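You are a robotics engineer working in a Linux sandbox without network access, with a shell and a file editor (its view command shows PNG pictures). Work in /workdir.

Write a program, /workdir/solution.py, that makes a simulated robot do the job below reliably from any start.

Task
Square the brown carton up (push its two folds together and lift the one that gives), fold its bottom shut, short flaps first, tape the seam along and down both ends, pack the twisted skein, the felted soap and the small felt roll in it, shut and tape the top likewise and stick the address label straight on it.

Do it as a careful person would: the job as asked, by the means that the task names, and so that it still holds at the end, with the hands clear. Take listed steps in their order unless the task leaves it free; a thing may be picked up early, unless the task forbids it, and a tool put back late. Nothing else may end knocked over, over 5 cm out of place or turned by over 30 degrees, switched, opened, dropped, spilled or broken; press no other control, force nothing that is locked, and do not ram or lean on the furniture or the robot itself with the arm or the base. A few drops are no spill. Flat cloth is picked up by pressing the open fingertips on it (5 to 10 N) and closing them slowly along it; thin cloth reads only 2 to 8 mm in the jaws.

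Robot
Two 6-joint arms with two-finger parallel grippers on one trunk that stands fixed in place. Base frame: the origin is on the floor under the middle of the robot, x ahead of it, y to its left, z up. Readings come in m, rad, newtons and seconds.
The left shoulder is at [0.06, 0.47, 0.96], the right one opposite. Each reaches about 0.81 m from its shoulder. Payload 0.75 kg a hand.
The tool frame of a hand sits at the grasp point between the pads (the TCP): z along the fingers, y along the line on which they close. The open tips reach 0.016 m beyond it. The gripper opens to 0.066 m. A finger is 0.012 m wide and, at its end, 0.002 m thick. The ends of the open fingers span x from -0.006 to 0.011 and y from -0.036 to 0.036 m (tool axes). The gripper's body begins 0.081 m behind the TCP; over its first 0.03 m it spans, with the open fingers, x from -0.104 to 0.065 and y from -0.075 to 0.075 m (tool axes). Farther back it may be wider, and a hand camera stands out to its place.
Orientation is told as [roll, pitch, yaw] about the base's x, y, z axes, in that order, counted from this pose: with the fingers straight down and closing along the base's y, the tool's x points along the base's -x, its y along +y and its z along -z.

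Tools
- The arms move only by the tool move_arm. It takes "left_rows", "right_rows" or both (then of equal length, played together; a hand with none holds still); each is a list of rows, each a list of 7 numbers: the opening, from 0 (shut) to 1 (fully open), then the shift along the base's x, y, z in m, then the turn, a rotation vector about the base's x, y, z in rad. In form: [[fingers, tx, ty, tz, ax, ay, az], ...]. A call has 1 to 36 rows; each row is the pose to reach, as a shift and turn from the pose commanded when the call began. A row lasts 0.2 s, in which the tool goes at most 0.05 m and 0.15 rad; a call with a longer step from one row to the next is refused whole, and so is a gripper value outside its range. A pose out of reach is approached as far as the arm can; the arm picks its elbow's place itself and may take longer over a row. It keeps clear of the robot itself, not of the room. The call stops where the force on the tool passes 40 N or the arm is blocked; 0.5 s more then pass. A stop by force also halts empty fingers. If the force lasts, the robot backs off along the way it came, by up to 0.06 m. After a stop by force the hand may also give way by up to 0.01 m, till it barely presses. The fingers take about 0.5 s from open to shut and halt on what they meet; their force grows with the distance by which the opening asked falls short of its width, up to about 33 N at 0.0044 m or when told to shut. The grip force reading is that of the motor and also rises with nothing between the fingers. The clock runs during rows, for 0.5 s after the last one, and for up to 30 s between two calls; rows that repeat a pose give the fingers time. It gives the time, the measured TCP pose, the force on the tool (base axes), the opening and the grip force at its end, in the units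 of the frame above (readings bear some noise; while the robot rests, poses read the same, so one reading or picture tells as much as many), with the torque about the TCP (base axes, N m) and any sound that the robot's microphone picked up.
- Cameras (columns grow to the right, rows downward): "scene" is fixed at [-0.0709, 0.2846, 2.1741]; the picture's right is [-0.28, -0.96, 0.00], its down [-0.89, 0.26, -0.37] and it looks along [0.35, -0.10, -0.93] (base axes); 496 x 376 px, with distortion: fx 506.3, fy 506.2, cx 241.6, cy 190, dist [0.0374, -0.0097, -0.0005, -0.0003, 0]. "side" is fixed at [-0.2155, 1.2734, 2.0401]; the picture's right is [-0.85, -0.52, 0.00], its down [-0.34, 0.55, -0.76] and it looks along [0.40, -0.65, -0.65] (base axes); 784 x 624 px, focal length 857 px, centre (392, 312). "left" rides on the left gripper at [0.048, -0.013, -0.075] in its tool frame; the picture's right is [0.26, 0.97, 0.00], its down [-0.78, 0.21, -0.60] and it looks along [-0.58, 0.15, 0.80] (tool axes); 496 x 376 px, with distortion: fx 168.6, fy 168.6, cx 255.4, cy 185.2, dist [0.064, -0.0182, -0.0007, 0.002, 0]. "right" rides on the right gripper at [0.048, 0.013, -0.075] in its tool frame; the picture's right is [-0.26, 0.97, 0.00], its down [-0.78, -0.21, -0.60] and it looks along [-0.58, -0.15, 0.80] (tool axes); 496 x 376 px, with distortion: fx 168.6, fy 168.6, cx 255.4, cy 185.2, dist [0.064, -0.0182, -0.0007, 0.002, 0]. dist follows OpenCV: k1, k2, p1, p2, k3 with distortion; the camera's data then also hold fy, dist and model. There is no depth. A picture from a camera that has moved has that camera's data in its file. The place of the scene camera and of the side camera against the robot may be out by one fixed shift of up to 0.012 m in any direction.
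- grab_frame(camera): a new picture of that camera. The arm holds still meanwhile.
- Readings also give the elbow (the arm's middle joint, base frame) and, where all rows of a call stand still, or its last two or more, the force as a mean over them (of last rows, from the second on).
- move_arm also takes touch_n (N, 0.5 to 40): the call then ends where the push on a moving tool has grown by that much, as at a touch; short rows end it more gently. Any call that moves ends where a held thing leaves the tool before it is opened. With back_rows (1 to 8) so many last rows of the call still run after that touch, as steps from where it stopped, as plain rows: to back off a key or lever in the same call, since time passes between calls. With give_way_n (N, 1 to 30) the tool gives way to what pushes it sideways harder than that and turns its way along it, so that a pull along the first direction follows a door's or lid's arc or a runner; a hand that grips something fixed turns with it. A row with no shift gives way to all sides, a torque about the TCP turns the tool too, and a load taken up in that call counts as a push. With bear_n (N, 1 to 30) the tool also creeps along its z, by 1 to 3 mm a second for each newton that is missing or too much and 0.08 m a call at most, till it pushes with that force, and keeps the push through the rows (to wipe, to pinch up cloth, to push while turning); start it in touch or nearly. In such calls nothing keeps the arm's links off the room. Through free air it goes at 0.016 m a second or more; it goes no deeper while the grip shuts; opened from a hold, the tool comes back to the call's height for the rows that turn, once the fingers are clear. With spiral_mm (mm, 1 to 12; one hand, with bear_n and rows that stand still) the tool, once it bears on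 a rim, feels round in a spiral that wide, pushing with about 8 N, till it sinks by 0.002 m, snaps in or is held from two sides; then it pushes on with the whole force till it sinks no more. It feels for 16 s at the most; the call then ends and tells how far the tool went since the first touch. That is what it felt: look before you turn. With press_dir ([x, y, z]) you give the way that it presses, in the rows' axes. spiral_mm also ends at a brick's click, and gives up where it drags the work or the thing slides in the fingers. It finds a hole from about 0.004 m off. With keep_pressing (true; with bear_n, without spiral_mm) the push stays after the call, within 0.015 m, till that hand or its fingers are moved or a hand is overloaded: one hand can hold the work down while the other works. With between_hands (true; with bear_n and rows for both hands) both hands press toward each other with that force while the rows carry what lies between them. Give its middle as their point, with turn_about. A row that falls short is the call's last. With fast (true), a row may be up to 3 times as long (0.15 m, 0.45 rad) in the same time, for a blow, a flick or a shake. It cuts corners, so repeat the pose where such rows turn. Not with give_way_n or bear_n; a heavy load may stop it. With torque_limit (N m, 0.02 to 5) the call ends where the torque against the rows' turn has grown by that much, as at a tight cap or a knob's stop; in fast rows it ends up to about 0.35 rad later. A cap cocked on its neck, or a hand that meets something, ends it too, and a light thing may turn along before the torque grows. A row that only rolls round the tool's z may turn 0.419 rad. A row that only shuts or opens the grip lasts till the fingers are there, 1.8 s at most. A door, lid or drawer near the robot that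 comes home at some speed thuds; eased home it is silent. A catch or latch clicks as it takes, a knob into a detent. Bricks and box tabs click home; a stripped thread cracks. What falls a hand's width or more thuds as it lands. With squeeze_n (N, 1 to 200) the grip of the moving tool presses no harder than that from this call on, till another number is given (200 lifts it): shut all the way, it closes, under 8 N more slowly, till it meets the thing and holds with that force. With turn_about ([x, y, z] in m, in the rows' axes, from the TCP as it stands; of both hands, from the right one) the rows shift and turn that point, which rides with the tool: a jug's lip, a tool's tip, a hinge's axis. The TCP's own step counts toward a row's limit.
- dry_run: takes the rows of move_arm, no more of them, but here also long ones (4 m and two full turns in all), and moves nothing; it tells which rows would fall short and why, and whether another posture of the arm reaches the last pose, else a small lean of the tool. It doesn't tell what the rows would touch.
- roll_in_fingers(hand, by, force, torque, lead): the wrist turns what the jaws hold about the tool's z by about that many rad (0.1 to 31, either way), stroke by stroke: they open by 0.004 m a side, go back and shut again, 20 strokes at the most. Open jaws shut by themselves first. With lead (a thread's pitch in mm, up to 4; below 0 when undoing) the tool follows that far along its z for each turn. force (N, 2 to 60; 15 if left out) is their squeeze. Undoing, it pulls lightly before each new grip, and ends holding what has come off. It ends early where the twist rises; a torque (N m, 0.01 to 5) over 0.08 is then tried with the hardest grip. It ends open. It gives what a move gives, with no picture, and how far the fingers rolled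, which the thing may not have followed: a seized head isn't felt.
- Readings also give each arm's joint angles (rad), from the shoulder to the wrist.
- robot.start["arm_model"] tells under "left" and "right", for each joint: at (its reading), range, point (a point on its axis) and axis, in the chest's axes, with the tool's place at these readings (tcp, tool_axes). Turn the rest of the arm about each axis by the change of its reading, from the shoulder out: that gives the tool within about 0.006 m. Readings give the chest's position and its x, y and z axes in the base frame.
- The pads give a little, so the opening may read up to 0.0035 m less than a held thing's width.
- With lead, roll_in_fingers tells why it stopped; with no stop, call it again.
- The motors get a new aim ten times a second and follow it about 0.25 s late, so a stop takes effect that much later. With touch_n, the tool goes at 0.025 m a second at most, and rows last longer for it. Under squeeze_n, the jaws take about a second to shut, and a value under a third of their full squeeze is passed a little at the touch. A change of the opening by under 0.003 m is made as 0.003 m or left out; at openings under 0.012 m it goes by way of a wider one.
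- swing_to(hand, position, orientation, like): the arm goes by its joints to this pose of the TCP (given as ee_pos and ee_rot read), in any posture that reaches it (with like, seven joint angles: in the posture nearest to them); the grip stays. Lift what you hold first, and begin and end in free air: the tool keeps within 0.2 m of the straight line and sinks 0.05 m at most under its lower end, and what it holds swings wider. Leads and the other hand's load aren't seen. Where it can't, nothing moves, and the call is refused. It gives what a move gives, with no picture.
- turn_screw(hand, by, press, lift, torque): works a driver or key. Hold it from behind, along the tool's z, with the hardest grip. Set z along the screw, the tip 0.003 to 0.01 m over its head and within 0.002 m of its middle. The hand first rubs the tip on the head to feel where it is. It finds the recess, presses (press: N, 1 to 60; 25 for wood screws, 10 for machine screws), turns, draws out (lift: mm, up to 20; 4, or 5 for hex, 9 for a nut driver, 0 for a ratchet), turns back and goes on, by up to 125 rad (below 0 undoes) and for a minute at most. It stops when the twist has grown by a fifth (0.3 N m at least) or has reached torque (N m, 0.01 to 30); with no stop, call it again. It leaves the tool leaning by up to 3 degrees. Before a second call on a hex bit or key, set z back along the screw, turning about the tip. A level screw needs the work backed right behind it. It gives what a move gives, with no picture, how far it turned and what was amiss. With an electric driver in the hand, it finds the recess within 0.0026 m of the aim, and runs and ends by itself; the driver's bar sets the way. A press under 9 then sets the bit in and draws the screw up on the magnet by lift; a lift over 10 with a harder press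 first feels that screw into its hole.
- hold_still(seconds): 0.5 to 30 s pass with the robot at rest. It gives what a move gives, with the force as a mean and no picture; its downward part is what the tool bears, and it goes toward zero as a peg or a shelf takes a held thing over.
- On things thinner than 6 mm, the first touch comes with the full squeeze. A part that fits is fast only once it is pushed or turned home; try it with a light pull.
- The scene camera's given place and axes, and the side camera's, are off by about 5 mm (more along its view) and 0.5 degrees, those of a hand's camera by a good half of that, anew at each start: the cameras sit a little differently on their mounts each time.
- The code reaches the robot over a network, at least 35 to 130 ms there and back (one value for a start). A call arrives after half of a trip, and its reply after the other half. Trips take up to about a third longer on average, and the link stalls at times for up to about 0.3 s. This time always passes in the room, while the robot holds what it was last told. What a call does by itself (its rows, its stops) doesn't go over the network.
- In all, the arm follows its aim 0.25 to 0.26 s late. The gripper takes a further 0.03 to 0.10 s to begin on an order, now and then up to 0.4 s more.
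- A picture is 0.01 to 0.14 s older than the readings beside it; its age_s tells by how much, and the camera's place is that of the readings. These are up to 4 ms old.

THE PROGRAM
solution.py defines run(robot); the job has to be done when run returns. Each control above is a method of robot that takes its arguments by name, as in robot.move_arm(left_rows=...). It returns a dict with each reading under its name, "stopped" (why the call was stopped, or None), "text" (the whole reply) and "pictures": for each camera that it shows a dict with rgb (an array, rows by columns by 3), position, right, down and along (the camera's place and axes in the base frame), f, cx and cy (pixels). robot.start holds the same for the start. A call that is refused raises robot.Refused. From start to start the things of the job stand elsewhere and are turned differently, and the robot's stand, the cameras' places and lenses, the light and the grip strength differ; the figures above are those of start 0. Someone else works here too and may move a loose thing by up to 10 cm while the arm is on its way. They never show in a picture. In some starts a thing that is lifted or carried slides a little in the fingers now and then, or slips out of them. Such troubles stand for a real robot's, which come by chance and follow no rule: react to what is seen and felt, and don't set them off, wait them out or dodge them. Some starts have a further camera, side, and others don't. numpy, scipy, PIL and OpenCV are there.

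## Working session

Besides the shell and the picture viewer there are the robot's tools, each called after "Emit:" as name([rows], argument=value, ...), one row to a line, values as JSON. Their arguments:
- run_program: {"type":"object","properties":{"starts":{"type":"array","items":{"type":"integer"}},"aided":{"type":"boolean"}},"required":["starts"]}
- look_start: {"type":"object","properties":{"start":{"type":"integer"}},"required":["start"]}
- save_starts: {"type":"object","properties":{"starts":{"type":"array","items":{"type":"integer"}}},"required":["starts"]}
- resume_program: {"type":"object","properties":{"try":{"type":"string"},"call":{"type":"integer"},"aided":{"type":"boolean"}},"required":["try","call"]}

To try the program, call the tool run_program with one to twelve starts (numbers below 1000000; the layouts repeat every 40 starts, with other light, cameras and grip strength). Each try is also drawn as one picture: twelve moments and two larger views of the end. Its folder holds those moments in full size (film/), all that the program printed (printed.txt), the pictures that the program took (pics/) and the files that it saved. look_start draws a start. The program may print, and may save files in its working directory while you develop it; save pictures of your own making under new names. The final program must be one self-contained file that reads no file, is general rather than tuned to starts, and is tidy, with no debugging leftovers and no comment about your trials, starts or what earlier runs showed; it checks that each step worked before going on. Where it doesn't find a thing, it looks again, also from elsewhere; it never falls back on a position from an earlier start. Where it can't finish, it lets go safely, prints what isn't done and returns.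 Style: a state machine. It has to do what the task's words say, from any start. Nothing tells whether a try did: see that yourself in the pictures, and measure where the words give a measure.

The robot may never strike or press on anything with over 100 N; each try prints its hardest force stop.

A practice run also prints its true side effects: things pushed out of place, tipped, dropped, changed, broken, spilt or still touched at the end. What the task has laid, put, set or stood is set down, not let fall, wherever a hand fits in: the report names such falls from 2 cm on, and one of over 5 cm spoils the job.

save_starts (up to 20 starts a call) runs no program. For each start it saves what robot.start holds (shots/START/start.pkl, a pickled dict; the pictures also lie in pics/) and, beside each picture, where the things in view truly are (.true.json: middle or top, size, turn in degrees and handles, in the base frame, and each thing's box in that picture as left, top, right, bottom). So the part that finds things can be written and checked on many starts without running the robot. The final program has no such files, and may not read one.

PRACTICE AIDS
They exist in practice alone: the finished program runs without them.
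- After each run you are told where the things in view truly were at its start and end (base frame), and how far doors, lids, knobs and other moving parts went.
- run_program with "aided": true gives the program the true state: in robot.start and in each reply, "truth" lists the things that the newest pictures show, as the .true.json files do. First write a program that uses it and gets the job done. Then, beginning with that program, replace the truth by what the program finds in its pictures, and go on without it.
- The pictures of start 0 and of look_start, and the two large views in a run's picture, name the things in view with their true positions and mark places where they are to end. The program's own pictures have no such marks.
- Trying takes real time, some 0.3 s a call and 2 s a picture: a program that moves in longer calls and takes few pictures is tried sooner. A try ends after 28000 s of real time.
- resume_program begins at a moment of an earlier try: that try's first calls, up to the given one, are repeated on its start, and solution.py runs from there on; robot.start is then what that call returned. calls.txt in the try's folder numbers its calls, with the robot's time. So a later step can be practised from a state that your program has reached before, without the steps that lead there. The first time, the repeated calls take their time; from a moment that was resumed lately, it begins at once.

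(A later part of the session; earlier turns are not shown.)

```bash
cd /workdir; cat dev/src/b_eyes.py
```

```text
# ---------------------------------------------------------------- pictures

CARD = vec(170, 136, 99)
# Lowest and highest hue, saturation and brightness, once the carton has been made to look like CARD.
COLOURS = {"purple": ((240, 0.22, 30), (325, 1, 300)), "pink": ((335, 0.3, 120), (376, 1, 400)),
           "green": ((80, 0.28, 45), (140, 1, 300)), "teal": ((152, 0.34, 55), (200, 1, 300)),
           "orange": ((15, 0.58, 50), (42, 1, 400)), "white": ((0, 0, 150), (360, 0.17, 600))}
# Parts of things: colour, height, middle, half sizes, corner radius, and half the width of a paper band round it.
PARTS = {"skein": [("purple", 0.018, (0, 0), (0.075, 0.018), 0.016, 0.018)],
         "roll": [("green", 0.019, (0, 0), (0.065, 0.019), 0.004, 0.018)],
         "soap": [("pink", 0.016, (0, 0), (0.041, 0.027), 0.018, 0.012)],
         "gun": [("teal", 0.054, (0.04, 0.0085), (0.037, 0.037), 0.037, 0), ("teal", 0.029, (-0.093, -0.018), (0.06, 0.012), 0.004, 0)],
         "label": [("white", 0.075, (0, 0), (0.057, 0.038), 0, 0)]}


class View:
    """One picture, with the place of its camera."""

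    def __init__(self, picture, camera, arm=None, gain=1.0):
        self.rgb, self.camera, self.arm, self.gain = np.ascontiguousarray(picture["rgb"]), camera, arm, gain
        self.given = np.array(picture["position"], float), np.column_stack([picture[k] for k in ("right", "down", "along")])
        self.K = np.array([[picture["f"], 0, picture["cx"]], [0, picture.get("fy", picture["f"]), picture["cy"]], [0, 0, 1]])
        self.dist = np.array(picture.get("dist", np.zeros(5)), float)
        if arm:
            self.raw, self.model = arm.raw, arm.fk(arm.raw[2])[:2]
        smooth = cv2.GaussianBlur(self.rgb.astype(np.float32), (0, 0), 0.8)
        self.log = np.log(smooth + 10)
        bright, dull = smooth.max(axis=2), smooth.min(axis=2)
        grey = ((bright < 115) & (bright - dull < 0.18 * bright + 5)).astype(np.uint8)
        self.robot = cv2.dilate(cv2.morphologyEx(grey, cv2.MORPH_OPEN, np.ones((4, 4))), np.ones((5, 5)))
        self.position, self.axes = self.given
        self.responses = {}

    def place(self, mount):
        """Correct the camera's place for its mount (turn, shift) and for the offsets of the arm that bears it."""
        position, axes = self.given
        position, axes = position + axes @ mount[3:], axes @ turn(mount[:3])
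        if self.arm:
            (p, _, q), (p0, R0) = self.raw, self.model
            p1, R1 = self.arm.pose(q + self.arm.offset)
            position, axes = p + p1 - p0 + R1 @ R0.T @ (position - p), R1 @ R0.T @ axes
        self.position, self.axes = position, axes
        return self

    def project(self, points):
        local = (points - self.position) @ self.axes
        depth = np.maximum(local[..., 2], 1e-6)
        x, y = local[..., 0] / depth, local[..., 1] / depth
        k1, k2, p1, p2, k3 = self.dist
        r2 = np.minimum(x * x + y * y, 4.0)
        scale = 1 + r2 * (k1 + r2 * (k2 + r2 * k3))
        u = (x * scale + 2 * p1 * x * y + p2 * (r2 + 2 * x * x)) * self.K[0, 0] + self.K[0, 2]
        v = (y * scale + 2 * p2 * x * y + p1 * (r2 + 2 * y * y)) * self.K[1, 1] + self.K[1, 2]
        return np.where((r2 < 4.0)[..., None], np.stack([u, v], axis=-1), -1e3)

    def bearings(self, pixels):
        """Directions in the camera's own axes."""
        flat = cv2.undistortPoints(np.asarray(pixels, float).reshape(-1, 1, 2), self.K, self.dist)[:, 0]
        return units(np.column_stack([flat, np.ones(len(flat))]))

    def on_plane(self, pixels, z):
        rays = self.bearings(pixels) @ self.axes.T
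        return self.position + rays * ((z - self.position[2]) / np.minimum(rays[:, 2:], -1e-3))

    @staticmethod
    def at(image, pixels, outside=0):
        column, row = np.rint(pixels[..., 0]).astype(int), np.rint(pixels[..., 1]).astype(int)
        inside = (column > 1) & (row > 1) & (column < image.shape[1] - 2) & (row < image.shape[0] - 2)
        values = image[row * inside, column * inside]
        values[~inside] = outside
        return values

    def clear(self, pixels):
        return self.at(self.robot, pixels, 1) == 0

    def mask(self, colour):
        """Which pixels have this colour; dark print counts as part of white paper."""
        hsv = cv2.cvtColor((cv2.GaussianBlur(self.rgb, (0, 0), 0.6) * self.gain).astype(np.float32), cv2.COLOR_RGB2HSV)
        low, high = COLOURS[colour]
        hsv[..., 0] = (hsv[..., 0] - low[0]) % 360 + low[0]
        mask = ((hsv >= low) & (hsv <= high)).all(axis=2).astype(np.uint8)
        if colour == "white":
            cv2.drawContours(mask, cv2.findContours(mask, cv2.RETR_EXTERNAL, cv2.CHAIN_APPROX_SIMPLE)[0], -1, 1, -1)
        return mask

    def shows(self, colour, points):
        """1 where points have this colour, -1 where they have another, 0 where they can't be seen."""
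        pixels = self.project(points)
        return np.where(self.at(self.mask(colour), pixels) > 0, 1.0, -1.0 * self.clear(pixels))

    def sees(self, points, panels):
        """Which points no panel (corner and two sides) hides."""
        seen = np.ones(len(points), bool)
        away = np.linalg.norm(points - self.position, axis=1)
        for corner, a, b in panels:
            inverse = np.linalg.inv(np.column_stack([a, b, np.cross(a, b)]))
            eye, ray = inverse @ (self.position - corner), (points - self.position) @ inverse.T
            k = -eye[2] / np.where(np.abs(ray[:, 2]) < 1e-9, 1e-9, ray[:, 2])
            hit = eye[:2] + k[:, None] * ray[:, :2]
            seen &= ~((k > 0) & ((1 - k) * away > 0.008) & (np.abs(hit - 0.5) < 0.51).all(axis=1))
        return seen

    def across(self, points, tangents):
        """Pixels of points on edges, and the directions across these edges."""
        pixels = self.project(points)
        along = units(self.project(points + 0.001 * tangents) - pixels)
        return pixels, along[..., ::-1] * [1, -1]

    def edges(self, shape, window):
        """For the shape's points that show an edge within the window: their numbers and the planes that hold the edges."""
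        points, tangents, panels = shape
        pixels, normals = self.across(points, tangents)
        which = np.flatnonzero(self.clear(pixels) & self.sees(points, panels))
        if not len(which):
            return which, np.zeros((0, 3)), 0
        pixels, normals = pixels[which], normals[which]
        width = np.clip(window * self.K[0, 0] / np.linalg.norm(points[which] - self.position, axis=1), 1.2, 9.0)[:, None]
        steps = np.arange(-16, 16.1, 0.5)
        line = (pixels[:, None] + steps[:, None] * normals[:, None]).astype(np.float32)
        profile = cv2.remap(self.log, line[..., 0], line[..., 1], cv2.INTER_LINEAR, borderMode=cv2.BORDER_REPLICATE)
        slope = np.linalg.norm(np.gradient(profile, axis=1), axis=2) * self.clear(line)
        weight = np.minimum(slope, 0.12) * np.exp(-0.5 * (steps / width) ** 2)
        found = weight.max(axis=1) > 0.018
        off = (weight ** 4 @ steps) / ((weight ** 4).sum(axis=1) + 1e-20)
        spot, along = pixels + off[:, None] * normals, normals[:, ::-1] * [1, -1]
        return which[found], units(np.cross(self.bearings(spot), self.bearings(spot + along)))[found], len(which)

    def gaps(self, points, planes):
        """How far points lie off the planes of their edges, in units of the expected error."""
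        local = (points - self.position) @ self.axes
        return (local * planes).sum(axis=1) / (0.0008 + 0.3 * np.linalg.norm(local, axis=1) / self.K[0, 0])

    def response(self, spread):
        """For six directions, how much of an edge lies within so many pixels, over what is usual around."""
        if spread in self.responses:
            return self.responses[spread]
        gx, gy = (cv2.Sobel(self.log, -1, *order, scale=0.125) for order in ((1, 0), (0, 1)))
        slopes = [np.linalg.norm(gx * cos(a) + gy * sin(a), axis=2) for a in range(0, 180, 30)]
        size = 2 * int(spread) + 1
        maps = []
        for k, slope in enumerate(slopes):
            edge = np.clip((slope - slopes[k - 3] - 0.008) / 0.05, 0, 1) * (self.robot == 0)
            edge = cv2.GaussianBlur(cv2.dilate(edge.astype(np.float32), np.ones((size, size))), (0, 0), 0.5 + 0.5 * spread)
            maps.append((edge - cv2.blur(edge, (8 * size + 9,) * 2)) * (self.robot == 0))
        return self.responses.setdefault(spread, np.stack(maps, axis=-1))

    def match(self, response, points, tangents):
        """The response at points on edges."""
        pixels, normals = self.across(points, tangents)
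        bins = np.rint(np.arctan2(normals[..., 1], normals[..., 0]) / math.radians(30)).astype(int) % 6
        return np.take_along_axis(self.at(response, pixels), bins[..., None], axis=-1)[..., 0]


def soften(residuals, scale):
    """Residuals whose squares grow only slowly beyond the scale, so that strays count little."""
    return scale * np.sign(residuals) * np.sqrt(np.log1p((residuals / scale) ** 2))


def outline(lines, panels=()):
    """A shape: points along lines (start, end, number of points), their directions, and the panels that may hide them."""
    points = [a + np.outer((np.arange(n) + 0.5) / n, b - a) for a, b, n in lines]
    return np.vstack(points), np.vstack([np.tile(unit(b - a), (n, 1)) for a, b, n in lines]), list(panels)


def moved(shape, t, R):
    points, tangents, panels = shape
    return points @ R.T + t, tangents @ R.T, [(R @ c + t, R @ a, R @ b) for c, a, b in panels]


def placed(shape, x, y, yaw):
    return moved(shape, vec(x, y, TABLE), rot(Z, yaw))


def search(shape, views, guess, span, turn_span, step):
    """The places (x, y, yaw) on the table around a guess where a shape meets most edges, the best first."""
    offsets = np.arange(-span, span + 1e-6, step)
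    shifts = np.array([(dx, dy, 0) for dx in offsets for dy in offsets])
    yaws = guess[2] + np.arange(-turn_span, turn_span + 1e-6, 400 * step)
    scores = np.zeros((len(yaws), len(shifts)))
    for view in views:
        response = view.response(min(4, int(0.6 * step * view.K[0, 0] / norm(view.position - level(guess)))))
        for k, yaw in enumerate(yaws):
            points, tangents, panels = placed(shape, *guess[:2], yaw)
            seen = np.flatnonzero(view.sees(points, panels))[::2]
            scores[k] += view.match(response, points[seen] + shifts[:, None], tangents[seen]).sum(axis=1)
    peaks = []
    for flat in np.argsort(-scores, axis=None)[:300]:
        k, i = divmod(flat, len(shifts))
        peak = vec(guess[0] + shifts[i, 0], guess[1] + shifts[i, 1], yaws[k])
        if all(norm((peak - other) * vec(1, 1, 0.002)) > 2.5 * step for other in peaks):
            peaks.append(peak)
    return peaks[:3]


def refine(shape_of, start, spread, views, windows=(0.007, 0.004, 0.003, 0.002)):
    """Fit the numbers of a shape to the edges in the views. Also gives the share of its visible points that lie on one."""
    start, spread, y, share = np.array(start, float), np.array(spread, float), np.zeros(len(start)), 0.0
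    for window in windows:
        shape = shape_of(start + y * spread)
        found = [view.edges(shape, window) for view in views]

        def gaps(y):
            points = shape_of(start + y * spread)[0]
            return np.concatenate([view.gaps(points[which], planes) for view, (which, planes, _) in zip(views, found)])

        y = least_squares(lambda y: np.r_[soften(gaps(y), 1.5), 2 * y], y, max_nfev=5).x
        share = (np.abs(gaps(y)) < 1.5).sum() / (sum(f[2] for f in found) + 20)
    return start + y * spread, share


def stencil(part, yaw, cell, size):
    """Weights on a grid: 1 on the turned part, -1 in a margin round it."""
    _, _, middle, half, radius, band = part
    steps = cell * np.arange(-size, size + 1)
    local = np.abs(np.stack(np.meshgrid(steps, steps, indexing="ij"), axis=-1) @ rot(Z, yaw)[:2, :2] - middle)
    out = local - half + radius
    gap = np.linalg.norm(np.maximum(out, 0), axis=2) + np.minimum(out.max(axis=2), 0) - radius
    weight = np.interp(gap, [-0.004, 0.004, 0.009, 0.013], [1, -1, -1, 0])
    return (weight * (local[..., 0] >= band)).astype(np.float32)


def spot(name, views, guess, span):
    """The place (x, y, yaw) of a thing on the table within a span of a guess, by its colours; and how well it shows."""
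    parts = PARTS[name]
    radius = max(norm(np.abs(part[2]) + part[3]) for part in parts) + 0.013
    place, yaws = vec(*guess[:2], 0), np.arange(-90, 90, 7.5)
    for cell, span in ((0.005, span), (0.002, 0.016)):
        size, reach = round(radius / cell), round(span / cell)
        steps = cell * np.arange(-size - reach, size + reach + 1)
        grid = np.stack(np.meshgrid(place[0] + steps, place[1] + steps, [TABLE], indexing="ij"), axis=-1)[:, :, 0]
        scores, whole = 0.0, 0.0
        for part in parts:
            shown = np.array([view.shows(part[0], grid + part[1] * Z) for view in views])
            seen = np.abs(shown).sum(axis=0)
            evidence = ((shown.sum(axis=0) + seen) / (2 * seen + 1e-6) - 0.3 * (seen > 0)).astype(np.float32)
            stencils = [stencil(part, place[2] + yaw, cell, size) for yaw in yaws]
            scores = scores + np.array([cv2.matchTemplate(evidence, s, cv2.TM_CCORR) for s in stencils])
            whole += (stencils[0] * ((stencils[0] > 0) - 0.3)).sum()
        weight = np.maximum(0.0, scores - scores.max() + (1e-6 if cell > 0.002 else 0.04) * whole)
        shifts = steps[size:-size]
        place += [np.sum(weight * axis) / weight.sum() for axis in (shifts[:, None], shifts, yaws[:, None, None])]
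        yaws = np.arange(-15, 15.1, 1.5)
    return place, scores.max() / whole


def flat_carton():
    """The flat carton about the middle of its lower long wall; x runs from its left fold to its right fold."""
    lines = [(vec(-0.105, -0.05, 0.004), vec(-0.105, 0.05, 0.004), 8), (vec(0.245, -0.05, 0.008), vec(0.245, 0.05, 0.008), 8)]
    for k in (1, -1):
        for (x0, y0), (x1, y1), z, n in (((-0.1, 0.1215), (0.03, 0.1215), 0.002, 10), ((0.04, 0.1215), (0.24, 0.1215), 0.011, 16),
                                         ((-0.1015, 0.055), (-0.1015, 0.115), 0.004, 6), ((0.035, 0.055), (0.035, 0.115), 0.01, 6),
                                         ((0.2415, 0.055), (0.2415, 0.115), 0.008, 6)):
            lines.append((vec(x0, k * y0, z), vec(x1, k * y1, z), n))
    return outline(lines)


def find_flat(views, guess, span, turn_span):
    """The place of the flat carton, and how well it shows."""
    flat = flat_carton()
    best = sorted(views, key=lambda v: -v.clear(v.project(placed(flat, *guess)[0])).sum())[:5]
    return max((refine(lambda x: placed(flat, *x), peak, (0.02, 0.02, 5), views)
                for peak in search(flat, best, guess, span, turn_span, 0.012)), key=lambda fit: fit[1])


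FAR, LEFT, NEAR, RIGHT = range(4)


class Carton:
    """The squared carton. Its numbers: x, y, heading of the far end, shear, and the angles of the upper flaps."""

    # How it is turned from standing, how high the middle of its walls lies and how far it reaches below that.
    POSES = {"lying": (rot(X, 90), 0.074, 0.1205), "bottom up": (np.eye(3), 0.1215, 0.1205),
             "on end": (rot(Y, 90), 0.109, 0.052), "upright": (np.eye(3), 0.052, 0.052)}

    def __init__(self, pose, x, y, yaw, shear=0.0):
        self.pose, self.numbers = pose, vec(x, y, yaw, shear, 0, 0, 0, 0)
        self.attitude, self.lift, self.foot = self.POSES[pose]

    @property
    def middle(self):
        return level(self.numbers, TABLE + self.lift)

    @property
    def top(self):
        return self.middle + 0.053 * Z

    @property
    def yaw(self):
        return self.numbers[2]

    @property
    def flaps(self):
        return self.numbers[4:]

    @staticmethod
    def creases(shear):
        """For each flap: the middle of its crease, half the crease's run, and the direction into the carton."""
        end, across = (LONG / 2 + 0.002) * X, (SHORT / 2 + 0.002) * heading(90 + shear)
        return [(k * middle + (HIGH / 2 - lower) * Z, k * run, k * inward) for k in (1, -1)
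                for middle, run, inward, lower in ((end, across, -heading(shear), 0.004), (across, end, -Y, 0.0))]

    def crease(self, flap):
        """The middle of a crease, its direction, the direction into the carton and that of the flap when it stands."""
        axes, (middle, run, inward) = rot(Z, self.yaw) @ self.attitude, self.creases(self.numbers[3])[flap]
        return self.middle + axes @ middle, axes @ unit(run), axes @ inward, axes @ Z

    def on_flap(self, flap, angle, radius, off=0.0):
        """A point so far from the crease and so far off the outer face."""
        middle, _, inward, up = self.crease(flap)
        return middle + (radius * sin(angle) - off * cos(angle)) * inward + (radius * cos(angle) + off * sin(angle)) * up

    def shape(self, numbers, only=None):
        """Its edges, or only those of one flap."""
        lines, panels, creases = [], [], self.creases(numbers[3])
        for flap, (middle, run, inward) in enumerate(creases):
            angle, n = numbers[4 + flap], round(norm(run) / 0.008)
            out, half, foot = FLAP * (sin(angle) * inward + cos(angle) * Z), run - BOARD * unit(run), level(middle, -self.foot)
            panels += [(middle - half, 2 * half, out), (foot - run, 2 * run, middle - foot)]
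            if only in (None, flap):
                lines += [(middle + out - half, middle + out + half, n)]
                lines += [(middle + k * half + 0.15 * out, middle + k * half + out, 5) for k in (1, -1)]
            if only is None:
                corner = foot + run * (-1) ** flap - 0.0012 * (inward + creases[(flap + 1) % 4][2])
                lines += [(foot - run - 0.0017 * inward, foot + run - 0.0017 * inward, n), (middle - half, middle + half, n // 2),
                          (corner, level(corner, HIGH / 2), round((self.foot + HIGH / 2) / 0.013))]
        lift = self.lift * (cos(numbers[3]) if self.pose == "lying" else 1.0)
        return placed(moved(outline(lines, panels), lift * Z, self.attitude), *numbers[:3])

    def blocks(self):
        return [(c + (a + b) / 2, np.column_stack([unit(a), unit(b), unit(np.cross(a, b))]), vec(norm(a), norm(b), BOARD) / 2)
                for c, a, b in self.shape(self.numbers)[2]]

    def fit(self, views, span, doubt):
        """Its numbers as the views show them, and how well they show. doubt: how far each flap's angle may be out."""
        def scan(numbers, index, offsets, only):
            def score(offset):
                points, tangents, panels = self.shape(numbers + offset * np.eye(8)[index], only)
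                return sum(v.match(v.response(1 if v.arm else 0), points, tangents)[v.sees(points, panels)].sum() for v in views)
            numbers[index] += max(offsets, key=score)

        fits, body = [], moved(self.shape(np.r_[0, 0, 0, self.numbers[3:]]), -TABLE * Z, np.eye(3))
        for peak in search(body, views, self.numbers[:3], span, 8 + 200 * span, 0.006 if span < 0.05 else 0.012):
            numbers = refine(self.shape, np.r_[peak, self.numbers[3:]], (0.02, 0.02, 8, 15) + (1,) * 4, views, (0.012, 0.008))[0]
            for flap in np.flatnonzero(doubt):
                scan(numbers, 4 + flap, np.arange(-doubt[flap], doubt[flap] + 1, 4.0), flap)
            fits.append(refine(self.shape, numbers, (0.02, 0.02, 8, 10) + (8,) * 4, views, (0.005, 0.003, 0.002)))
        return max(fits, key=lambda fit: fit[1])


def matches(views):
    """Pairs of bearings to the same features: numbers of the two views and the bearing in each."""
    sift, matcher, features, rows = cv2.SIFT_create(nfeatures=1200, contrastThreshold=0.02), cv2.BFMatcher(), [], []
    for view in views:
        grey = cv2.resize(cv2.cvtColor(view.rgb, cv2.COLOR_RGB2GRAY), None, fx=2, fy=2, interpolation=cv2.INTER_CUBIC)
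        spots, codes = sift.detectAndCompute(grey, cv2.resize(1 - view.robot, None, fx=2, fy=2))
        features.append((view.bearings(np.array([s.pt for s in spots]) / 2 - 0.25), codes) if len(spots) > 10 else None)
    for i, j in itertools.combinations(range(len(views)), 2):
        if features[i] is None or features[j] is None:
            continue
        pairs = [a for a, b in matcher.knnMatch(features[i][1], features[j][1], k=2) if a.distance < 0.7 * b.distance]
        a, b = features[i][0][[m.queryIdx for m in pairs]], features[j][0][[m.trainIdx for m in pairs]]
        good = np.abs(np.cross(a @ views[i].axes.T, b @ views[j].axes.T) @ unit(views[j].position - views[i].position)) < 0.12
        if good.sum() >= 8:
            rows += [(i, j, *x, *y) for x, y in zip(a[good], b[good])][::1 + good.sum() // 50]
    return np.array(rows)


class Eyes:
    """Takes pictures and works out where the cameras and the hands truly are."""

    def __init__(self, hands):
        self.hands = hands
        self.mounts = {camera: np.zeros(6) for camera in ("left", "right", "scene")}
        self.gains = dict.fromkeys(self.mounts, 1.0)

    def look(self, arm=None):
        camera = arm.name if arm else "scene"
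        picture = self.hands.robot.grab_frame(camera=camera)["pictures"][camera]
        return View(picture, camera, arm, self.gains[camera]).place(self.mounts[camera])

    def look_all(self):
        return [self.look(self.hands.L), self.look(self.hands.R), self.look()]

    def calibrate(self, views):
        """Fit joint offsets, camera mounts and the flat carton's place to features and edges; gives that place."""
        arms, pairs, flat = (self.hands.L, self.hands.R), matches(views), flat_carton()
        first, second = pairs[:, 0].astype(int), pairs[:, 1].astype(int)
        per_arm = [0.02] * 3 + [0.07] * 3 + [0.004] * 3 + [0.005] * 3 + [0.003] * 3
        spread = np.array(per_arm * 2 + [0.01] * 3 + [0.012] * 3 + [0.05, 0.05, 10])
        base = np.zeros(len(spread))

        def apply(y):
            x = base + y * spread
            for arm, part in zip(arms, (x[:15], x[15:30])):
                arm.offset, arm.shift, self.mounts[arm.name] = part[:6], part[6:9], part[9:]
            self.mounts["scene"] = x[30:36]
            for view in views:
                view.place(self.mounts[view.camera])
            return x[36:]

        def residuals(y, scale, found=None):
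            points = placed(flat, *apply(y))[0]
            places, axes = np.array([v.position for v in views]), np.array([v.axes for v in views])
            a, b = np.einsum("nij,nj->ni", axes[first], pairs[:, 2:5]), np.einsum("nij,nj->ni", axes[second], pairs[:, 5:])
            na, nb = np.cross(places[second] - places[first], a), np.cross(places[second] - places[first], b)
            parts = [soften((na * b).sum(axis=1) / np.sqrt((na ** 2 + nb ** 2).sum(axis=1)) / 0.003, scale), 2 * y]
            if found:
                gaps = [v.gaps(points[which], planes) for v, (which, planes, _) in zip(views, found)]
                return np.concatenate(parts + [soften(np.concatenate(gaps), scale)])
            drift = [np.mean([v.position - v.given[0] for v in views if v.arm is arm], axis=0) / 0.002 for arm in arms]
            return np.concatenate(parts + drift)

        y = np.zeros(len(spread))
        for scale in (10, 3, 1.5):
            y = least_squares(residuals, y, args=(scale,), max_nfev=8).x
        apply(y)
        base[36:], share = find_flat(views, (0.44, 0.12, -90), 0.24, 48)
        for window in (0.01, 0.006, 0.003, 0.002):
            shape = placed(flat, *apply(y))
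            found = [view.edges(shape, window * (1.5 if view.arm is None else 1)) for view in views]
            y = least_squares(residuals, y, args=(1.5, found), max_nfev=5).x
        place = apply(y)
        for arm in arms:
            arm.correct()
            arm.adopt()
        self.balance(views, place)
        return place, share

    def balance(self, views, place):
        """Even out each camera's brightness and colour cast on the flat carton."""
        face = outline([(vec(-0.1, y, 0.008), vec(0.24, y, 0.008), 16) for y in (-0.09, -0.03, 0.03, 0.09)])
        points, seen = placed(face, *place)[0], {camera: [np.zeros((0, 3))] for camera in self.gains}
        for view in views:
            pixels = view.project(points)
            seen[view.camera].append(view.at(view.rgb, pixels)[view.clear(pixels)])
        for camera, colours in seen.items():
            if sum(map(len, colours)) > 10:
                self.gains[camera] = CARD / np.median(np.vstack(colours), axis=0)
        for view in views:
            view.gain = self.gains[view.camera]


def table_front(views):
    """The x of the table's front edge."""
    xs = np.arange(0.16, 0.45, 0.003)
    points = np.array([[(x, y, TABLE) for y in np.arange(-0.4, 0.5, 0.015)] for x in xs])
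    return xs[np.argmax(sum(view.match(view.response(1), points, Y).sum(axis=1) for view in views))]
```

```bash
cd /workdir; cat dev/src/d_run.py dev/src/z_dbg.py dev/mk.sh; cat dev/src/x1.py
```

```text
def run(robot):
    job, state = Job(robot), "survey"
    while state != "done":
        state = getattr(job, state)()


# ---------------------------------------------------------------- development aids
import pickle, time, os, glob, traceback, json
np.set_printoptions(precision=3, suppress=True, linewidth=200)
CFG = json.load(open("/workdir/tmp/cfg.json"))
LOG = open("log.txt", "w")
def log(*a):
    print(*a, file=LOG, flush=True)
def say(*a):
    print(*a); log(*a)
class Spy:
    Refused = Exception
    def __init__(self, robot):
        self.robot, self.start, self.n, self.truth, self.last, self.Refused = robot, robot.start, 0, {}, robot.start, robot.Refused
    def move_arm(self, **k):
        self.n += 1; self.last = self.robot.move_arm(**k); r = self.last["stopped"]
        if r: (log if "as much as was asked" in r else say)(f"  STOP {self.n}", r[8:90])
        return self.last
    def grab_frame(self, **k):
        self.n += 1; r = self.robot.grab_frame(**k)
        self.truth.update({t["name"]: {**t, "n": self.n} for t in r.get("truth", [])}); return r
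    def __getstate__(self):
        return {k: v for k, v in self.__dict__.items() if k in ("n", "truth")}
    def fresh(self, age=3):
        return {k: t for k, t in self.truth.items() if t["n"] > self.n - age}
_row = Arm.row
def row(self, p, R, gain):
    miss = self.ik(p, R)[1]
    if miss > 0.002:
        self.missed = max(getattr(self, "missed", 0), miss)
    return _row(self, p, R, gain)
Arm.row = row
_go = Hands.go
SHORTS = {"left bottom flap": "lb", "right bottom flap": "rb", "front bottom flap": "fb", "back bottom flap": "bb", "left top flap": "lt", "right top flap": "rt", "front top flap": "ft", "back top flap": "bt", "left wall": "W", "right wall": "W", "back wall": "Wb"}
def peek(hands, cams=None):
    spy = hands.robot; cams = cams or CFG.get("cams", ["scene"]); n0 = spy.n
    for c in cams: spy.grab_frame(camera=c)
    T = spy.fresh(len(cams)); c = T.get("brown carton"); spy.n = n0
    for t in T.values(): t["n"] = n0 - 10
    A = {SHORTS[k[13:]]: round(t["now"]) for k, t in T.items() if k[13:] in SHORTS}
    out = " ".join(f"{k}{v}" for k, v in sorted(A.items()) if v) + (f" c {c['centre']} {c['yaw']:.0f} t{c.get('tilt')}" if c else "")
    for name in CFG.get("things", []):
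        t = T.get(NAMES[name]); out += f" {name} {t['centre']} {t['yaw']:.0f} t{t.get('tilt')}" if t else ""
    log("      ", out); return T
def go(self, ways, *a, **k):
    import sys
    f = sys._getframe(1); where = f"{f.f_code.co_name}:{f.f_lineno}"
    if f.f_code.co_name in CFG.get("peek", []):
        ways = {x: [w] if isinstance(w, tuple) else list(w) for x, w in ways.items()}; n = max(map(len, ways.values())); m = CFG.get("every", 1)
        for i in range(0, n, m):
            go1(self, {x: w[min(i, len(w) - 1):i + m] for x, w in ways.items()}, where, *a, **{**k, "free": k.get("free") and i + m >= n}); peek(self)
    else:
        go1(self, ways, where, *a, **k)
def go1(self, ways, where, *a, **k):
    n = len(self.heard)
    r = None
    try:
        _go(self, ways, *a, **k)
    except Stopped as ex:
        r = ex
    log(f" [{self.robot.n} {self.robot.last['time_s']:.0f}s {where}]", *(f"{x.name[0]} {x.tip} e{((x.p - x.aim[0]) * 1000).round().astype(int)} r{np.degrees(norm(rotvec(x.R @ x.aim[1].T))):.0f} F{x.force.round().astype(int)} w{x.width}" for x in ways))
    for x in ways:
        if getattr(x, "missed", 0):
            (say if x.missed > 0.008 else log)(f"  REACH {where} {x.name} short {x.missed:.3f} to {x.aim[0]} q {x.aim_q.round(2)}"); x.missed = 0.0
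    if self.heard[n:]:
        log("  ", " | ".join(self.heard[n:])[:200])
    if r:
        log("  ^ raised in", where); raise r
Hands.go = go
_choose = Hands.choose
def choose(self, arm, *a, **k):
    r = _choose(self, arm, *a, **k); (say if r[2] > 2.5 else log)(f"  choose {arm.name}", [round(float(v), 3) for v in r[0]], r[1].round(1), f"{r[2]:.2f}"); return r
Hands.choose = choose
SPY = [None]
def dump(tag, views, *more):
    pickle.dump(([(v.rgb, v.camera, v.position, v.axes, v.K, v.dist, v.gain) for v in views], SPY[0].fresh(len(views)), *more), open(f"{tag}{SPY[0].n:03d}.pkl", "wb"))
def carton_error(c, numbers, T):
    k = Carton(c.pose, 0, 0, 0); k.numbers = numbers; out = []
    for f in range(4):
        m = k.crease(f)[0]
        t = min((t for n, t in T.items() if n.endswith("flap")), key=lambda t: norm(m - t["pivot"]), default=None)
        out.append("?" if not t or norm(m - t["pivot"]) > 0.045 else f"{'{:.0f},{:.0f},{:.0f}'.format(*((m - t['pivot']) * 1000))}@{numbers[4 + f]:.0f}/{t['now']:.0f}")
    return " ".join(out)
_fit = Carton.fit
def fit(self, views, span, doubt):
    t0 = time.process_time(); numbers, share = _fit(self, views, span, doubt)
    dump("fit", views, self.pose, self.numbers.copy(), span, doubt, numbers)
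    (say if (CFG.get("fits") or share < 0.66) and self.pose != "lying" else log)(f"  fit {SPY[0].n} {self.pose} {numbers[0]:.3f} {numbers[1]:.3f} {numbers[2]:.0f} sh{numbers[3]:.0f} q{share:.2f}", carton_error(self, numbers, SPY[0].fresh()), f"{time.process_time() - t0:.0f}s")
    return numbers, share
Carton.fit = fit
_find_flat = find_flat
def find_flat(views, *a):
    p, share = _find_flat(views, *a); t = SPY[0].fresh(len(views)).get("brown carton")
    log("  flat", p, f"{share:.2f}", t and (t["centre"], t["yaw"])); return p, share
NAMES = dict(skein='twisted skein', roll='small felt roll', soap='felted soap', gun='teal tape gun', label='address label')
_spot = spot
def spot(name, views, *a, **k):
    p, score = _spot(name, views, *a, **k); t = SPY[0].fresh(len(views) * 2).get(NAMES[name])
    if len(views) < 5: dump("spot", views, name, a, p)
    log("  spot", name, p, f"{score:.2f}", t and f"err {((p[:2] - t['centre'][:2]) * 1000).round()} {wrap(p[2] - t['yaw'] - 90 * (name == 'label'), 180):.0f}"); return p, score
def key(r):
    return np.r_[r["left_ee_pos"], r["right_ee_pos"], r["left_ee_rot"], r["right_ee_rot"], r["time_s"] * 0.002]
def run(robot):
    spy = SPY[0] = Spy(robot); job, state = Job(spy), "survey"
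    if robot.start["time_s"] > 1:
        f = min(sorted(glob.glob("/workdir/runs/*/state*.key"), reverse=True), key=lambda f: round(norm(np.loadtxt(f) - key(robot.start)), 3))
        state, old = unpack(open(f[:-3] + "pkl", "rb").read()); print("resumed", f[14:], state, f"{norm(np.loadtxt(f) - key(robot.start)):.3f}")
        spy.n, spy.truth = old.hands.robot.n, old.hands.robot.truth; old.hands.robot = spy
        for x in (old.L, old.R): x.__dict__.setdefault("holds", None)
        old.go = old.hands.go; job.__dict__.update(old.__dict__)
    trail, seen = [], {}
    try:
        while state != "done" and hasattr(job, state):
            open(f"state{spy.n:03d}.pkl", "wb").write(pack((state, job))); np.savetxt(f"state{spy.n:03d}.key", key(spy.last))
            log("==", state, spy.n); trail.append(f"{state}@{spy.n}"); seen[state] = seen.get(state, 0) + 1
            if seen[state] > CFG.get('max', 5) or state == CFG.get("stop") and seen[state] >= CFG.get("nth", 1) and len(trail) > 1:
                break
            job.visits[state] += 1
            state = getattr(job, state)()
    except Exception:
        say("".join(traceback.format_exc().splitlines(True)[-4:]))
    print(" ".join(trail), "->", state)
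import io
CLASSES = dict(Job=Job, Hands=Hands, Arm=Arm, Eyes=Eyes, Carton=Carton, Spy=Spy)
def pack(x):
    class P(pickle.Pickler):
        def persistent_id(self, o):
            return o.__name__ if isinstance(o, type) and o in CLASSES.values() else None
    go_, x[1].go = x[1].go, None
    b = io.BytesIO(); P(b).dump(x); x[1].go = go_; return b.getvalue()
def unpack(b):
    class U(pickle.Unpickler):
        def persistent_load(self, i):
            return CLASSES[i]
    return U(io.BytesIO(b)).load()
#!/bin/bash
# usage: mk.sh '{"stop":"state"}' [extra.py]  builds the debug program;  mk.sh final   builds the plain one
cd /workdir/dev/src
if [ "$1" = final ]; then cat a_base.py b_eyes.py c_job.py d_run.py > /workdir/solution.py
else echo "$1" > /workdir/tmp/cfg.json; cat a_base.py b_eyes.py c_job.py d_run.py z_dbg.py $2 > /workdir/solution.py; fi
python3 -m py_compile /workdir/solution.py
def square(self):
    L, R = self.L, self.R; spy = SPY[0]
    def truth():
        self.eyes.look(); T = spy.fresh(1)
        if "brown carton" not in T: self.eyes.look(R); T = spy.fresh(2)
        w = [t["now"] if "back" not in k else 180 - t["now"] for k, t in T.items() if k.endswith("wall")]
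        return T.get("brown carton"), (w or [-1])[0]
    first = True
    for ll, hl, lr, hr in CFG["trials"]:
        t, _ = truth()
        if t: self.flat = vec(*t["centre"][:2], t["yaw"])
        yaw = self.flat[2]; e = heading(yaw)
        left, right = level(self.flat) - 0.128 * e, level(self.flat) + 0.268 * e
        def both(up, inward=0.0, push=0.0):
            return {L: tip_at(left + inward * e + up * Z, lean(yaw, ll), 0.6, push * e), R: tip_at(right - inward * e + up * Z, lean(yaw + 180, lr), 0, -push * e)}
        if first: self.hands.travel(both(0.09)); first = False
        self.go(both(0.015), step=0.02, free=True)
        self.go(both(-0.006), step=0.005)
        zl, zr = L.tip[2], R.tip[2]
        left[2], right[2] = zl + hl / 1000, zr + hr / 1000
        self.go(both(0.0), step=0.005)
        self.hands.creep(both(0.0, 0.018), 4)
        a = (L.tip[2] - zl, R.tip[2] - zr)
        self.go(both(0.0, 0.02, 2), step=0.005)
        left, right = L.tip, R.tip; d0 = norm(left - right)
        self.go(both(0.0, 0.0, 17), step=0.005)
        b = (L.tip[2] - zl, R.tip[2] - zr); d1 = norm(L.tip - R.tip)
        self.go({R: tip_at(right + 0.022 * Z - 0.002 * e, R.aim[1])}, step=0.005)
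        t, w = truth()
        print(ll, hl, lr, hr, f"| z {zl:.3f} {zr:.3f} h {a[0]*1e3:.1f} {a[1]*1e3:.1f} > {b[0]*1e3:.1f} {b[1]*1e3:.1f} d {d0*1e3:.0f} {d1*1e3:.0f} {norm(L.tip - R.tip)*1e3:.0f} Rz {(R.tip[2]-zr)*1e3:.0f} | wall {w:.0f} tilt {t and t['tilt']}")
        self.go(both(0.003, 0.0, 5), step=0.006)
        self.go(both(0.006, -0.015), step=0.006)
        self.go(both(0.03, -0.015), step=0.02, free=True)
    return "done"
Job.square = square
```

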